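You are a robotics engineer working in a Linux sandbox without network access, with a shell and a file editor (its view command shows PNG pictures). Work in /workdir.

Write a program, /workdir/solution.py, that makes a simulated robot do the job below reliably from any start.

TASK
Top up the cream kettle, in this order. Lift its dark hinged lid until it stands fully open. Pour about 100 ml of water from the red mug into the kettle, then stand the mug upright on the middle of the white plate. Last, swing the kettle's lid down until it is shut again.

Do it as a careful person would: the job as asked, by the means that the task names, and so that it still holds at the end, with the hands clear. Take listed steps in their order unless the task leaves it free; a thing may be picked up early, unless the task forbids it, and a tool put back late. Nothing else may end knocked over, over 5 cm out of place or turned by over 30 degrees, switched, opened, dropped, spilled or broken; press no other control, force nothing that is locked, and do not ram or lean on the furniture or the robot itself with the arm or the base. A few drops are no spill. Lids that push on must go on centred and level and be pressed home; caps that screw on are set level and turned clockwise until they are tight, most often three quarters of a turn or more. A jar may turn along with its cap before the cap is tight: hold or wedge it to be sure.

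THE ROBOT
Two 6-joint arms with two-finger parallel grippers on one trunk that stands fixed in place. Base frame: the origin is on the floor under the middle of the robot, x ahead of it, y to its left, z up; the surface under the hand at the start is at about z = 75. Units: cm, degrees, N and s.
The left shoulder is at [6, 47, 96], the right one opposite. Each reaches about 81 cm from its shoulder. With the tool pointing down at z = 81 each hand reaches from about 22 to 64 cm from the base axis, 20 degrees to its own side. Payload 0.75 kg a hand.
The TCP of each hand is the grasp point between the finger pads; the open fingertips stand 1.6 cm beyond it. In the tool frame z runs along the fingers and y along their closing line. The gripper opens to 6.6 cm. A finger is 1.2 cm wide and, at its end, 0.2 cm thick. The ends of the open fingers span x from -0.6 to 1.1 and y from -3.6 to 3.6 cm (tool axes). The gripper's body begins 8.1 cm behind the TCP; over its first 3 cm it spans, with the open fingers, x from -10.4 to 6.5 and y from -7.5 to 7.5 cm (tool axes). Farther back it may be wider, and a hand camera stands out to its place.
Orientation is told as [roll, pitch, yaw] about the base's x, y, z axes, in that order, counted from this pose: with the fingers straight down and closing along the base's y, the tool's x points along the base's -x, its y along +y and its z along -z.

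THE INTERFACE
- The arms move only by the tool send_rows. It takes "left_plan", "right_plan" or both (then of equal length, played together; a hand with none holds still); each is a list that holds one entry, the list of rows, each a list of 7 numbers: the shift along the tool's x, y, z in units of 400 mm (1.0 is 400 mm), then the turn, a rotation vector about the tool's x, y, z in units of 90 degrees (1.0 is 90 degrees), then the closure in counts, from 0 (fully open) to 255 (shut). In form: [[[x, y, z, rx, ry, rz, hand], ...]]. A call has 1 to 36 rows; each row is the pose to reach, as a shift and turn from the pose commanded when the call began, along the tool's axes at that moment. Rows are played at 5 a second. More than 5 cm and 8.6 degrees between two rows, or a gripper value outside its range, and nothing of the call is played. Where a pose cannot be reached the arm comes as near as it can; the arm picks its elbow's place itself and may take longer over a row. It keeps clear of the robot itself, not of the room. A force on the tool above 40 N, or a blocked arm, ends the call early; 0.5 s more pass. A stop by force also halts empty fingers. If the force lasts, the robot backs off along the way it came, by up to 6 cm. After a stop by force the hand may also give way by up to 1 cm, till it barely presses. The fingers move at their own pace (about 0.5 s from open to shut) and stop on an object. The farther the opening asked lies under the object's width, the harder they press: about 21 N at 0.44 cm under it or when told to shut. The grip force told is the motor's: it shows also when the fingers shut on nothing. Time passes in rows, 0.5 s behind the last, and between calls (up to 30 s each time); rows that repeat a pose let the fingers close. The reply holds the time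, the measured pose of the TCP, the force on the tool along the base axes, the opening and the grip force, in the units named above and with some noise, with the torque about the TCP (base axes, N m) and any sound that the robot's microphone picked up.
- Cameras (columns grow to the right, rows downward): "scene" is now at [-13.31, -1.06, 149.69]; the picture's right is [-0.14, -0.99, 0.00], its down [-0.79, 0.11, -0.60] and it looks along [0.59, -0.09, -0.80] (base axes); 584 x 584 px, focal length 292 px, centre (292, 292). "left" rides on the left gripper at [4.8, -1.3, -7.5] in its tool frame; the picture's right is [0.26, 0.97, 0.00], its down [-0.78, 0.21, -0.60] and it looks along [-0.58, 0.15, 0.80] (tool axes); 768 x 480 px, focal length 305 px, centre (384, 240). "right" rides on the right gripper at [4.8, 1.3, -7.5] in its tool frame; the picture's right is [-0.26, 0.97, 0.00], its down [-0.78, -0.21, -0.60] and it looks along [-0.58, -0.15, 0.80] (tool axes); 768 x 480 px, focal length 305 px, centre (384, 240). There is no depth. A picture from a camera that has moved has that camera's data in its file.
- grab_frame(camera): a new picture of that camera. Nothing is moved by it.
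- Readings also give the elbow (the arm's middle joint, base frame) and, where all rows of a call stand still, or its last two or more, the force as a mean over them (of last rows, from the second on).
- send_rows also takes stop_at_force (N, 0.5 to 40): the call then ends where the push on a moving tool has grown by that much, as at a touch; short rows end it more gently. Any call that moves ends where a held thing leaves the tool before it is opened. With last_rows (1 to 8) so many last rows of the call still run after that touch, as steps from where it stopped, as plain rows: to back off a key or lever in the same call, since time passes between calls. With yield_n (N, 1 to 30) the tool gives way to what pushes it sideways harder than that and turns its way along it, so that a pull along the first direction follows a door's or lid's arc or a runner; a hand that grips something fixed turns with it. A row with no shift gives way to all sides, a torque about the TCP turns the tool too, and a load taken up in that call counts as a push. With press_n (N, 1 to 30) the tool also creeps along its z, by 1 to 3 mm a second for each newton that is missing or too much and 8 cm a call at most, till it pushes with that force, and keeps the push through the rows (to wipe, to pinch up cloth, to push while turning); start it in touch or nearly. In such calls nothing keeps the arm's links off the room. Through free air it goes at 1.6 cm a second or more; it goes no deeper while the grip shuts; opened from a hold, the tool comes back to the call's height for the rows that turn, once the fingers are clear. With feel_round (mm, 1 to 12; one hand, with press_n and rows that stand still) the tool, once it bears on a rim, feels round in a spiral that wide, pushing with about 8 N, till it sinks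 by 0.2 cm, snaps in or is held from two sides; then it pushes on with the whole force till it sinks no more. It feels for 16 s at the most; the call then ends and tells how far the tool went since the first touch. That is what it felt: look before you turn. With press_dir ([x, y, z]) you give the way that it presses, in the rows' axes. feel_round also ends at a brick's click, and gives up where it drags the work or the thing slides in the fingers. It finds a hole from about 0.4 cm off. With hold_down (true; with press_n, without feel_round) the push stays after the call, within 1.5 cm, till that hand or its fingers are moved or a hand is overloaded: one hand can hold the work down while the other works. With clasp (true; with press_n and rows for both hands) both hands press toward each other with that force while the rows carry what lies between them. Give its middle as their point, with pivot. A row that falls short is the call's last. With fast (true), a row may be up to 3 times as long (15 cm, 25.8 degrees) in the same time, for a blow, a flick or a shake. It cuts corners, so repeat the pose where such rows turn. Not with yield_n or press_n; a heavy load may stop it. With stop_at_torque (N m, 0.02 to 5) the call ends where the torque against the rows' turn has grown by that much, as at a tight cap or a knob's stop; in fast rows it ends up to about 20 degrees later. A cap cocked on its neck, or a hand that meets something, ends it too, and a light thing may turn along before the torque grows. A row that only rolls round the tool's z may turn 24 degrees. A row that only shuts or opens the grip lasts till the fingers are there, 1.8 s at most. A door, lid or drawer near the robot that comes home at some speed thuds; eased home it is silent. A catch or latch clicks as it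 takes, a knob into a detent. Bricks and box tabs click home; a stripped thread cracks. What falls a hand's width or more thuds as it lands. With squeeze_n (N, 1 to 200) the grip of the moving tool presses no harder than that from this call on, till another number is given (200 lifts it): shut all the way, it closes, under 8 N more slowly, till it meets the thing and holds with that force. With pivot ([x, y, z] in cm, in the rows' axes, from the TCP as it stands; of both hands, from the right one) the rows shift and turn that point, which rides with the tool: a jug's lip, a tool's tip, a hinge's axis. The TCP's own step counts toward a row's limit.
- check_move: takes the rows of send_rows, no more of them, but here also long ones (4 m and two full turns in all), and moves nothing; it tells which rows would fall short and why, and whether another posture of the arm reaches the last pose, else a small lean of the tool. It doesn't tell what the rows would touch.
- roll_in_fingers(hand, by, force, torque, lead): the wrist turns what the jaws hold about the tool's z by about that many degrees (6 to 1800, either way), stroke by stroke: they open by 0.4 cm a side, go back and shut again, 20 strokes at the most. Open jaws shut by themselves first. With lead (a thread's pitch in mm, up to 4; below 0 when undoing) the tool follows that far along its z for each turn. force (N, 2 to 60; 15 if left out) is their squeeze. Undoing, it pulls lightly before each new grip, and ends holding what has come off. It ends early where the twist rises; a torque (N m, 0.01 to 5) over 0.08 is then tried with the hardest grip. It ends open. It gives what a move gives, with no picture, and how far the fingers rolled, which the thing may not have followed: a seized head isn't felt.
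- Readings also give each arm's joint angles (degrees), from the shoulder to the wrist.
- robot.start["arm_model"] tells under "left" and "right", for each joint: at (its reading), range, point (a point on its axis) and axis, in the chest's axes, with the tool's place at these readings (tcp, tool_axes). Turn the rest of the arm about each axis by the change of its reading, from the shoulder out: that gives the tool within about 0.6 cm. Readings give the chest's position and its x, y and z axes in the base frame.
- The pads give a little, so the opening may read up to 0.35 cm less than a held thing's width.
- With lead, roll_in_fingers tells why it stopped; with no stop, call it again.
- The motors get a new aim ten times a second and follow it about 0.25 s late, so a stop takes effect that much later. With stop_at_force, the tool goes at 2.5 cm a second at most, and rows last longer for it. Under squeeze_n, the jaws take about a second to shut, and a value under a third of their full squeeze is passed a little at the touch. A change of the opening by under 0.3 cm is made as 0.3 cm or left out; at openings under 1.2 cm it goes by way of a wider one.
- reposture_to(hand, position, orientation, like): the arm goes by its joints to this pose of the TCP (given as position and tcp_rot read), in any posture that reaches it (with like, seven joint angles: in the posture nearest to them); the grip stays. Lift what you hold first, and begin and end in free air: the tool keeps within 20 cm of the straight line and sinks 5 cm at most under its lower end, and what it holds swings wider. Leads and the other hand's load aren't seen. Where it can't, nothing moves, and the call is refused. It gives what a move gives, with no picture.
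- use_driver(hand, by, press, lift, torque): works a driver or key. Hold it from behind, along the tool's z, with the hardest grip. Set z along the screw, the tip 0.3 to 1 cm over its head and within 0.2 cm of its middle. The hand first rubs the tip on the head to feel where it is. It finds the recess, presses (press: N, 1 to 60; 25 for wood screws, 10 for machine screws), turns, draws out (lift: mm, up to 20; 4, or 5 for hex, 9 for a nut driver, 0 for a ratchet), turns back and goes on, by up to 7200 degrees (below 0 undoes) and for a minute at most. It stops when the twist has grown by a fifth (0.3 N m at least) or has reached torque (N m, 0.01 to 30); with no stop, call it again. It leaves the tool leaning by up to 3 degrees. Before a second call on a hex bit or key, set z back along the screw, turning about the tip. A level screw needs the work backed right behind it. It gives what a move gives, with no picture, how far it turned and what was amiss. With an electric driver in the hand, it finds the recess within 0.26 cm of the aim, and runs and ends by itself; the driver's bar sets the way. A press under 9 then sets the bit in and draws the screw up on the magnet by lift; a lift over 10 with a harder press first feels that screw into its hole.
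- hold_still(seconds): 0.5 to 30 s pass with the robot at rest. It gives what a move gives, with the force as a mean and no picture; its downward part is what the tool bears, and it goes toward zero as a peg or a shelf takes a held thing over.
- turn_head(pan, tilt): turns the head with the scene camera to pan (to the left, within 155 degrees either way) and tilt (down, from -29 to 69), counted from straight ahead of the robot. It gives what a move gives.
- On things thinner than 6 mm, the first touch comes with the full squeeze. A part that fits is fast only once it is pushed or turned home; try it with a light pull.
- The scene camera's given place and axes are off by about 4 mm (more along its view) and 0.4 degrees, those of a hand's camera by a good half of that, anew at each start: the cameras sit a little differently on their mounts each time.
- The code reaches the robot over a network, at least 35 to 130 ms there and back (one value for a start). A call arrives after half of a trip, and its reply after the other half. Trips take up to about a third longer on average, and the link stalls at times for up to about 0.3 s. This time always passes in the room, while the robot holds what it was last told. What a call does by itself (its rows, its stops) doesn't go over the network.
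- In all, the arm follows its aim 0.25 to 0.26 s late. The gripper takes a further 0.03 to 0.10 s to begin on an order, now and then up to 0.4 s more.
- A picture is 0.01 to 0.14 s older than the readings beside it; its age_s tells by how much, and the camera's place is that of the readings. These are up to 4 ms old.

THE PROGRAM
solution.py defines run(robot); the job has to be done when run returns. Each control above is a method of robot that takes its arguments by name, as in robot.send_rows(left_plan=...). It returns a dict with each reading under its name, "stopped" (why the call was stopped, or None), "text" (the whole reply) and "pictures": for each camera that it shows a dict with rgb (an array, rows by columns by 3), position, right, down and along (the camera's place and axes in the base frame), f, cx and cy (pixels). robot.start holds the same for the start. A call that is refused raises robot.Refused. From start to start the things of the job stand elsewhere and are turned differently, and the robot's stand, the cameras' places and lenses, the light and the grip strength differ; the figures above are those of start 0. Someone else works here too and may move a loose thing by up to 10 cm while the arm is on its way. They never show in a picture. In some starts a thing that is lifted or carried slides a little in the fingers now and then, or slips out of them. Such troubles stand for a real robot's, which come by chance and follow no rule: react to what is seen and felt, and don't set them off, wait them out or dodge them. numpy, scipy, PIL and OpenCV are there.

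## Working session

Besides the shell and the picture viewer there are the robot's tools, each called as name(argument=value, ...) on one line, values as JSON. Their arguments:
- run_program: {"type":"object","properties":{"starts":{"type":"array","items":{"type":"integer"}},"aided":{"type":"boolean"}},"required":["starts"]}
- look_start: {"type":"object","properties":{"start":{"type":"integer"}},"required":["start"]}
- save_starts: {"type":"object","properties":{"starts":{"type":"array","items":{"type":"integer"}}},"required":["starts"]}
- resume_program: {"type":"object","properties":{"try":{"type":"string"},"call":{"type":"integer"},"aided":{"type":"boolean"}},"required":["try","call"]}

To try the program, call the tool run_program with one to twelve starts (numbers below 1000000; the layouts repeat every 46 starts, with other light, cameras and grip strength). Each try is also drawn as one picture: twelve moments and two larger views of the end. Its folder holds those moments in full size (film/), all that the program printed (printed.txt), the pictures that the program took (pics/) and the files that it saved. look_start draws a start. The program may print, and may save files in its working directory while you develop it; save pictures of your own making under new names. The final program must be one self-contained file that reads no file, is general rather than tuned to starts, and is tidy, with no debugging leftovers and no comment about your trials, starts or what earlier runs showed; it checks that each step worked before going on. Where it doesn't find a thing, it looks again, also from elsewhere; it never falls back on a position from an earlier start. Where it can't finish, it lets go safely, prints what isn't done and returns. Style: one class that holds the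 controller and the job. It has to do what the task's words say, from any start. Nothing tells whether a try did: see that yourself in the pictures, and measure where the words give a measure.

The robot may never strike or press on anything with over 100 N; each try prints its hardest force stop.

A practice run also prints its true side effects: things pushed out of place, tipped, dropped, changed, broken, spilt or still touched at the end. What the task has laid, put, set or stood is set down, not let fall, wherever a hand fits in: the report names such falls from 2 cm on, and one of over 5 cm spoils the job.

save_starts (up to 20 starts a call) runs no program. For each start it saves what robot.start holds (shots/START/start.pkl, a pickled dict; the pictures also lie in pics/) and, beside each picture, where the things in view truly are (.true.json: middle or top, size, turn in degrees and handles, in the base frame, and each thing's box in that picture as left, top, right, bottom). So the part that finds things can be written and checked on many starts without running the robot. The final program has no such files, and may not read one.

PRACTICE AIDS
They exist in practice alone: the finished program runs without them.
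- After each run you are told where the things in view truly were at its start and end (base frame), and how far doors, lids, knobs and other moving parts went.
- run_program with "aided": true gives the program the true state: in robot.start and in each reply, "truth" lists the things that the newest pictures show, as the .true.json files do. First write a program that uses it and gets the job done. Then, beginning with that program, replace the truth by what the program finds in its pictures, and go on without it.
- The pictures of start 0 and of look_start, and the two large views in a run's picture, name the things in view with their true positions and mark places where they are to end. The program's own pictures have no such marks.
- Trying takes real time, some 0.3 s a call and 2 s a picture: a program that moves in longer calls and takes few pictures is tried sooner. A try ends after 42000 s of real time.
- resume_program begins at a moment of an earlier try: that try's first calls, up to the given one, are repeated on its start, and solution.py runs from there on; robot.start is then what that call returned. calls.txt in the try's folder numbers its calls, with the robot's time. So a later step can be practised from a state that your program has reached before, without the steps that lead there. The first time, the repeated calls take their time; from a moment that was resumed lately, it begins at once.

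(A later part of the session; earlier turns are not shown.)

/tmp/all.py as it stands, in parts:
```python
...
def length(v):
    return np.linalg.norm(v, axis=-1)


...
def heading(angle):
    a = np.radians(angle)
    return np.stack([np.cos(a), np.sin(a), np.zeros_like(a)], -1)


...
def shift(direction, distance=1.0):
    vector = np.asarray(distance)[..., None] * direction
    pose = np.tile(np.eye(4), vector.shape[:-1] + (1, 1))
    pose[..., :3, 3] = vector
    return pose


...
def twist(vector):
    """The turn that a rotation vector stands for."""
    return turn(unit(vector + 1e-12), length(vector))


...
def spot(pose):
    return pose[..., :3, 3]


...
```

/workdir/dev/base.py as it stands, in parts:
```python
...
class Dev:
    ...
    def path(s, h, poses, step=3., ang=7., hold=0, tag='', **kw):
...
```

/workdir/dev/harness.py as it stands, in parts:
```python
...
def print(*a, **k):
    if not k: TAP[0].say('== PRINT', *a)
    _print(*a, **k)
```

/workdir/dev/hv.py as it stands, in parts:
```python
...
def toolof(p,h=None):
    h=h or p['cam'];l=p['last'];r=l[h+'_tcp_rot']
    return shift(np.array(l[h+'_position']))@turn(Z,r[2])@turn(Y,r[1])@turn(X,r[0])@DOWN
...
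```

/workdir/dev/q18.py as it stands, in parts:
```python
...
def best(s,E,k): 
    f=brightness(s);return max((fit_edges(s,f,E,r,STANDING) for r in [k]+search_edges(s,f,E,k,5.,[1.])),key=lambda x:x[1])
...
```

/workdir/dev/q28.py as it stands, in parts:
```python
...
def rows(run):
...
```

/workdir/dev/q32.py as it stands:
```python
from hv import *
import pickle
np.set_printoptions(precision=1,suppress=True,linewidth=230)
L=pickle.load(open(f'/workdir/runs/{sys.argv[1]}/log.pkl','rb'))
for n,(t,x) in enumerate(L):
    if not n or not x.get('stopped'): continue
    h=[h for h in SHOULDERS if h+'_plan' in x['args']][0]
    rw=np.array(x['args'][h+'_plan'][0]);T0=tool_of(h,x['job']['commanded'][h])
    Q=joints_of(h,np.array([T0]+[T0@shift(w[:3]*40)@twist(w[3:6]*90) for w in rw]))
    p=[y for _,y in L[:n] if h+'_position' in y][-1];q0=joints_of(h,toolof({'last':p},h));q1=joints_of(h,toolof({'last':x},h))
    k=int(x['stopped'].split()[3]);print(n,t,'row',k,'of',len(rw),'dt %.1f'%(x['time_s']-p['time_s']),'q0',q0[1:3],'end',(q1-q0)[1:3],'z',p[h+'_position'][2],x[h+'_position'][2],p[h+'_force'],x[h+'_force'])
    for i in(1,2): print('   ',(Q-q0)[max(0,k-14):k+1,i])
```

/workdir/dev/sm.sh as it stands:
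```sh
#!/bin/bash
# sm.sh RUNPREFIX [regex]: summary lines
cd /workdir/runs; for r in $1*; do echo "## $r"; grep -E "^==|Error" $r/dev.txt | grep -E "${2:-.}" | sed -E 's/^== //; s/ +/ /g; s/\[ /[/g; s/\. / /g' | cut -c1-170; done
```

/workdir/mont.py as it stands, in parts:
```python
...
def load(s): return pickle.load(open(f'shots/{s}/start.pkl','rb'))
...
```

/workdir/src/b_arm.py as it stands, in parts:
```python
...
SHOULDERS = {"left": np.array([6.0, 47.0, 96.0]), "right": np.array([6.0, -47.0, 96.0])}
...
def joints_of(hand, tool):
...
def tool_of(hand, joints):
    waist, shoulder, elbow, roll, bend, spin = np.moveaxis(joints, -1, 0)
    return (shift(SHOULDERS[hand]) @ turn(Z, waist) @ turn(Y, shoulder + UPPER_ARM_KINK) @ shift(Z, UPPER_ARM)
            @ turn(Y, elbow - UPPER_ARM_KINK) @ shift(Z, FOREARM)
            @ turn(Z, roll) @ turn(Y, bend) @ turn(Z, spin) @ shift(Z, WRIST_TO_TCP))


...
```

resume_program(try="037_start58", call=90, aided=true)

```text
start 58: the program ran to its end; ended at 457 s after 51 calls; force stops 6, the hardest at 40 N; side effects: mug is still touched; picture: runs/040_start58/film.png
truly, at the start (base frame, cm): kettle lid middle [39.2, 13.7, 94.9], turned to -0.0 degrees (shut 0.0, open 82.0); mug middle [27.4, -14.4, 79.7], turned -121.0 degrees; kettle middle [38.9, 16.5, 84.8], turned 97.0 degrees; side plate middle [31.2, -34.2, 76.1], turned 93.0 degrees
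truly, at the end (base frame, cm): kettle lid middle [38.7, 18.1, 100.5], turned to 76.2 degrees (shut 0.0, open 82.0); mug middle [46.2, 8.7, 101.0], turned -10.0 degrees; kettle middle [39.0, 16.5, 84.8], turned 98.0 degrees; side plate middle [31.2, -34.2, 76.1], turned 93.0 degrees; mug middle [68.9, 11.3, 79.8], turned -20.0 degrees; lid middle [52.0, 37.0, 85.3], turned -80.0 degrees; salt drum lid middle [76.5, 25.5, 92.8], turned -65.0 degrees; teaspoon middle [30.0, 65.0, 75.7], turned -90.0 degrees; choc spread jar middle [52.0, 37.0, 80.5], turned -80.0 degrees; steel mixing bowl middle [72.6, -13.5, 80.2], turned -90.0 degrees; dial middle [50.0, 74.5, 79.8], turned to 0.0 degrees (shut 0.0, open 355.0); salt drum middle [76.5, 25.5, 84.0], turned -65.0 degrees; checked tea towel middle [62.9, -20.7, 75.2], its own corners [[57.0, -39.5, 75.1], [56.9, -39.4, 75.3], [82.4, -23.5, 75.3], [82.5, -23.6, 75.1]], 51% lying open; kitchen timer middle [50.0, 74.5, 76.7], turned -75.0 degrees
truly, parts that move: kettle lid turns from 0 (shut) to 82 (open) degrees: -0 at the start, -0 to 76.2 on the way, 76.2 at the end; dial turns from 0 (shut) to 355 (open) degrees: 0 at the start, 0 to 0 on the way, 0 at the end
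trouble: the right arm was stopped: stopped in row 3 (right hand): the force on the tool passed its limit at 40 N (the readings are from after the stop); the commanded pose is now the measured one
trouble: the right arm was stopped: stopped in row 8 (right hand): the force on the tool passed its limit at 40 N (the readings are from after the stop); the commanded pose is now the measured one
trouble: the right arm was stopped: stopped in row 5 (right hand): the force on the tool passed its limit at 40 N (the readings are from after the stop); the commanded pose is now the measured one
trouble: the right arm was stopped: stopped in row 7 (right hand): the force on the tool passed its limit at 40 N (the readings are from after the stop); the commanded pose is now the measured one
trouble: the right arm was stopped: stopped in row 6 (right hand): the force on the tool passed its limit at 40 N (the readings are from after the stop); the commanded pose is now the measured one
trouble: the right arm was stopped: stopped in row 7 (right hand): the force on the tool passed its limit at 40 N (the readings are from after the stop); the commanded pose is now the measured one
```

```bash
cd /workdir/dev; ./sm.sh 040 "plan|hold|gauge|PRINT"; ./sm.sh 037_start68 "plan (pour|carry)|hold|gauge|PRINT"
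```

```text
## 040_start58
plan pour 2.4 0 right
gauge 143 [4.9 4.8 4.82 4.88]
plan pour 2.3
hold -1.5 [-27.3 -2.2] w 0.69 tilt 1.5 sh 0.84 1 err [0.2 -0 -0.2]
plan pour 1.2 [90 165 3.5 6 ]
hold -1.5 [-20.2 0.1] w 0.57 tilt 37.1 sh 0.87 37 err [-0.4 1 0 ]
plan pour 2.4 [90 180 3.5 6 ]
hold -1.5 [-19.9 0.2] w 0.57 tilt 30.3 sh 0.81 30 err [-0.2 1 0.1]
hold -1.4 [-20.6 -0.2] w 0.57 tilt 46.7 sh 0.83 47 err [-0.4 1 0 ]
PRINT trouble: the right arm was stopped: stopped in row 3 (right hand): the force on the tool passed its limit at 40 N (the readings are from after the stop); the comman
PRINT trouble: the right arm was stopped: stopped in row 8 (right hand): the force on the tool passed its limit at 40 N (the readings are from after the stop); the comman
PRINT trouble: the right arm was stopped: stopped in row 5 (right hand): the force on the tool passed its limit at 40 N (the readings are from after the stop); the comman
PRINT trouble: the right arm was stopped: stopped in row 7 (right hand): the force on the tool passed its limit at 40 N (the readings are from after the stop); the comman
PRINT trouble: the right arm was stopped: stopped in row 6 (right hand): the force on the tool passed its limit at 40 N (the readings are from after the stop); the comman
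PRINT trouble: the right arm was stopped: stopped in row 7 (right hand): the force on the tool passed its limit at 40 N (the readings are from after the stop); the comman
## 037_start68
plan pour 2.8 0 left
gauge 133 [5.16 5.1 5.08 5.14]
plan pour 2.8
hold -1.6 [-25.6 1.3] w 0.66 tilt 1.1 sh 0.99 1 err [0.4 -0 0.4]
plan pour 1.9 [90 165 6.5 0 ]
hold -1.6 [-25.2 2.9] w 0.64 tilt 32.6 sh 0.84 31 err [0.5 0.6 0.2]
hold -1.6 [-24.7 1.9] w 0.64 tilt 49.5 sh 0.96 48 err [0.4 0.6 0.3]
hold -1.6 [-24.7 1.9] w 0.64 tilt 79.7 sh 0.74 78 err [0.3 0.6 0.3]
PRINT trouble: the mug doesn't sit well in the fingers
hold -1.6 [-25.7 1.2] w 0.64 tilt 1.1 sh 0.86 2 err [0.5 0.1 0.5]
plan pour 2.8 0 left
gauge 40 [7.74 7.84 7.62 7.8 ]
PRINT poured about 93 ml
plan carry the mug 0.2
hold -1.3 [1.1 0.2] w 0.35 tilt 0.6 sh 0.91 1 err [0.4 -0.1 -0.2]
hold -1.3 [1.3 -0.2] w 0.35 tilt 1.2 sh 0.85 2 err [0.4 -0.4 -0.4]
PRINT done
```

```bash
cd /workdir/dev; python3 q32.py 040_start58; python3 - <<'E'
import sys;sys.path.insert(0,'/workdir/dev')
from q28 import *
for r in rows('040_start58'):
    if r['held']: print(r['n'],r['t'][-18:],r['q'][1:5].round(0),'reach %.0f'%r['reach'],'lag',r['lag'][1:3],'tau',r['tau'][[1,2]],'Fr %.0f Fz %.0f'%(r['F']@heading(r['q'][0]),r['F'][2]))
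E
grep -B3 "sit well" ../runs/037_start68/dev.txt | cut -c1-200
```

```text
46 pour>tip>move row 3 of 26 dt 0.9 q0 [41.4 49.2] end [0.1 1.5] z 106.31 105.35 [9.2, 20.5, -9.7] [-9.3, -22.6, -9.9]
    [-4.  -4.2 -4.5 -4.9]
    [-0.6  1.1  2.7  4.9]
47 come_clear>put_back>move row 8 of 15 dt 2.2 q0 [41.5 50.7] end [-0.1 -2.6] z 105.35 104.67 [-9.3, -22.6, -9.9] [2.6, 7.4, 3.0]
    [-0.  -0.4 -1.5 -2.6 -2.9 -3.5 -4.2 -4.8 -5.5]
    [ 0.  -0.8 -1.2 -1.9 -2.9 -3.  -2.  -1.9 -1.9]
48 come_clear>put_back>move row 5 of 12 dt 1.4 q0 [41.4 48.1] end [-0.4  0.8] z 104.67 104.01 [2.6, 7.4, 3.0] [-7.2, -18.7, -5.6]
    [ 0.  -1.1 -2.7 -3.5 -4.3 -5.3]
    [0.  0.2 0.3 0.5 0.7 0.8]
49 come_clear>put_back>move row 7 of 11 dt 1.8 q0 [41.  48.9] end [-0.6  0.1] z 104.01 103.79 [-7.2, -18.7, -5.6] [-2.8, -9.2, -3.7]
    [ 0.  -1.1 -2.7 -3.4 -4.3 -5.1 -5.8 -6.2]
    [-0.   0.1  0.2  0.2 -0.1 -0.8 -0.9 -1. ]
50 come_clear>put_back>move row 6 of 9 dt 1.6 q0 [40.4 49. ] end [-0.6 -0. ] z 103.79 103.79 [-2.8, -9.2, -3.7] [-3.0, -8.2, -2.3]
    [-0.  -1.3 -2.9 -3.6 -4.5 -5.4 -5.8]
    [ 0.   0.1  0.2 -0.1 -0.8 -1.1 -1.2]
51 come_clear>put_back>move row 7 of 8 dt 1.9 q0 [39.8 49. ] end [-0.8 -0.2] z 103.79 103.77 [-3.0, -8.2, -2.3] [-1.2, -2.0, 0.6]
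    [ 0.  -1.2 -2.9 -3.6 -4.4 -5.1 -5.5 -5.7]
    [-0.   0.  -0.  -0.4 -0.9 -1.1 -1.3 -1.4]
32 pour>pick_up>move [ 32.  90. -14.  84.] reach 43 lag [-2.17 -0.52] tau [5.33 2.6 ] Fr -1 Fz -14
34 tip>travel>move [ 27.  70. -28.  87.] reach 48 lag [ 0.09 -0.79] tau [3.44 6.04] Fr -17 Fz -8
35 tip>travel>move [ 30.  63. -40.  67.] reach 53 lag [ 0.06 -0.77] tau [3.9  7.04] Fr -21 Fz -9
36 tip>travel>move [ 32.  56. -32.  46.] reach 57 lag [ 0.08 -0.88] tau [4.12 7.87] Fr -27 Fz -10
38 tip>travel>move [ 36.  48. -33.  59.] reach 57 lag [ 0.19 -1.2 ] tau [3.88 6.86] Fr -26 Fz -10
41 pour>tip>move [ 41.  49. -58.  51.] reach 60 lag [-0.23 -0.11] tau [0.63 1.15] Fr -5 Fz -2
43 tip>settle>move [ 41.  50. -61.  51.] reach 60 lag [-2.98 -0.06] tau [5.58 0.02] Fr 24 Fz -4
44 tip>settle>move [ 41.  50. -60.  51.] reach 60 lag [-3.49 -0.97] tau [9.05 3.65] Fr 15 Fz -11
45 tip>settle>move [ 41.  49. -60.  51.] reach 60 lag [-4.01 -0.63] tau [9.05 2.53] Fr 22 Fz -10
118 pour>tip l t 365.5 [ 47.9   5.1 105.6] e [1.2 1.9 0. ] F [ 3 -3  3] w 0.64 | lid 81.9 K [47.7,11.8,84.8] 68.0 0 M [50.6,5.4,106.3] 0.0 78 
119 check_hold>see_hold>see_hold PIC 35 left
== hold -1.6 [-24.7   1.9] w 0.64 tilt 79.7 sh 0.74 78 err [0.3 0.6 0.3]
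== PRINT trouble: the mug doesn't sit well in the fingers
```

```bash
cd /workdir/dev; cat > q35.py <<'E'
from hv import *
import pickle
def pred(h,Q,mit):
    T=tool_of(h,Q);d=length((spot(T@mit@shift(Z,-5))-SHOULDERS[h])[:,:2])
    return d,d*np.sin(np.radians(Q[:,1]+Q[:,2]))/np.sin(np.radians(Q[:,2]-11.24))
for f in sorted(sum((glob.glob(f'/workdir/runs/{p}*/log.pkl') for p in sys.argv[1:]),[])):
    L=pickle.load(open(f,'rb'));best={};full=True;lags=[]
    for n,(t,x) in enumerate(L[:-1]):
        if n and 'seconds' in x['args']: full=False
        h=[h for h in SHOULDERS if n and h+'_plan' in x['args']]
        if not h or not x['job']['holder']: continue
        h=h[0];rw=np.array(x['args'][h+'_plan'][0]);T0=tool_of(h,x['job']['commanded'][h])
        Q=joints_of(h,np.array([T0]+[T0@shift(w[:3]*40)@twist(w[3:6]*90) for w in rw]))
        st='force' in str(x['stopped'])
        if st: Q=Q[:int(x['stopped'].split()[3])+1]
        p=[y for _,y in L[:n] if h+'_position' in y][-1];q=joints_of(h,toolof({'last':p},h))[1];up=[]
        for c in Q[1:,1]:
            up.append(c<q-3.0);q=np.clip(q,c-.1,c+3.0)
        d,F=pred(h,Q[1:],x['job']['mug_in_tool']);flex=np.diff(Q[:,2])>0.05
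        for name,m in(('flex',np.array(up)&flex),('ext',np.array(up)&~flex)):
            if m.any() and name=='flex':
                i=np.argmax(F*m);k='full' if full else 'light'
                best[k]=max(best.get(k,(0,)),(int(F[i]),t.split('>')[0 if 'travel' in t else 1],h[0],int(d[i]),int(Q[i+1,1]+3),int(Q[i+1,2]),'STOP' if st else ''))
    print(f.split('/')[-2],*[f'| {k} '+' '.join(map(str,v)) for k,v in best.items()])
E
python3 q35.py 027 031 037 040
```

```text
027_start10 | full 85 tip l 60 42 56  | light 82 put_back l 61 28 59 
027_start34 | full 119 tip l 59 36 40  | light 90 settle l 59 52 51 
027_start48 | full 80 tip l 58 50 56  | light 68 bring_over l 55 22 64 
027_start49 | full 83 tip l 62 27 59  | light 78 bring_over l 61 27 62 
027_start67 | full 118 put_back l 68 37 45 
027_start77 | full 75 tip l 55 27 58  | light 76 tip l 59 27 61 
031_start25 | full 85 tip l 65 48 59  | light 113 bring_over r 68 52 47 
031_start29 | full 84 tip l 58 27 54  | light 78 bring_over l 57 25 57 
031_start48 | full 86 tip l 60 48 54  | light 79 put_back l 58 24 58 
031_start56 | full 93 tip l 64 30 54  | light 94 put_back l 63 29 52 
031_start67 | full 106 tip l 66 33 49  | light 123 bring_over l 66 36 42 
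031_start80 | full 67 tip l 58 42 67  | light 89 put_back l 55 32 48 
037_start46 | full 83 tip l 60 47 56  | light 71 bring_over l 53 27 60 
037_start47 | full 96 tip l 66 51 53  | light 66 put_back l 48 44 57 
037_start50 | full 92 tip l 60 31 51  | light 85 bring_over l 60 28 54 
037_start52 | full 81 tip l 59 29 57  | light 79 bring_over l 58 27 58 
037_start54 | full 103 tip l 67 34 50  | light 87 bring_over l 62 27 55 
037_start58 | full 87 tip l 65 49 57 STOP
037_start60 | full 88 tip l 59 30 53  | light 84 bring_over l 58 29 54 
037_start62 | full 87 tip l 61 41 56  | light 82 bring_over l 59 27 56 
037_start68 | full 94 tip l 64 32 53  | light 81 bring_over l 62 32 60 
037_start70 | full 82 tip l 56 27 53  | light 71 bring_over l 51 19 52 
040_start58 | full 114 put_back r 69 40 48 STOP
```

```bash
cd /workdir; wc -l src/*.py; ls; ls dev
```

```text
  222 src/a_geom.py
  125 src/b_arm.py
  299 src/c_vision.py
  216 src/d_plan.py
  269 src/e_ctrl.py
   76 src/f_lid.py
  182 src/g_job.py
 1389 total
dev
mont.py
old
pics
runs
shots
solution.py
src
start0
summ.py
v
_e.py
_r.py
base.py
c1.py
c2.py
c3.py
c4.py
dev2.py
e1.py
e10.py
e11.py
e12.py
e13.py
e14.py
e2.py
e3.py
e4.py
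e5.py
e6.py
e7.py
e8.py
e9.py
ed.py
f1.py
f2.py
f3.py
full.py
harness.py
hv.py
k1.py
k2.py
k3.py
kin.py
kl.py
kset.py
lay.py
lg.sh
lib.py
lp.py
mk.sh
pl.py
q.py
q1.py
q10.py
q11.py
q12.py
q13.py
q14.py
q15.py
q16.py
q17.py
q18.py
q19.py
q2.py
q20.py
q21.py
q22.py
q23.py
q24.py
q25.py
q26.py
q27.py
q28.py
q29.py
q3.py
q30.py
q31.py
q32.py
q33.py
q34.py
q35.py
q4.py
q5.py
q6.py
q7.py
q8.py
q9.py
r1.py
r2.py
r3.py
r4.py
r5.py
r6.py
r7.py
r8.py
r9.py
res.py
sm.sh
t1.py
t10.py
t11.py
t2.py
t3.py
t4.py
t5.py
t6.py
t7.py
t8.py
t9.py
t_hand.py
t_scene.py
tile.py
vt.py
w1.py
z1.py
z2.py
z3.py
z4.py
z5.py
z6.py
z7.py
```

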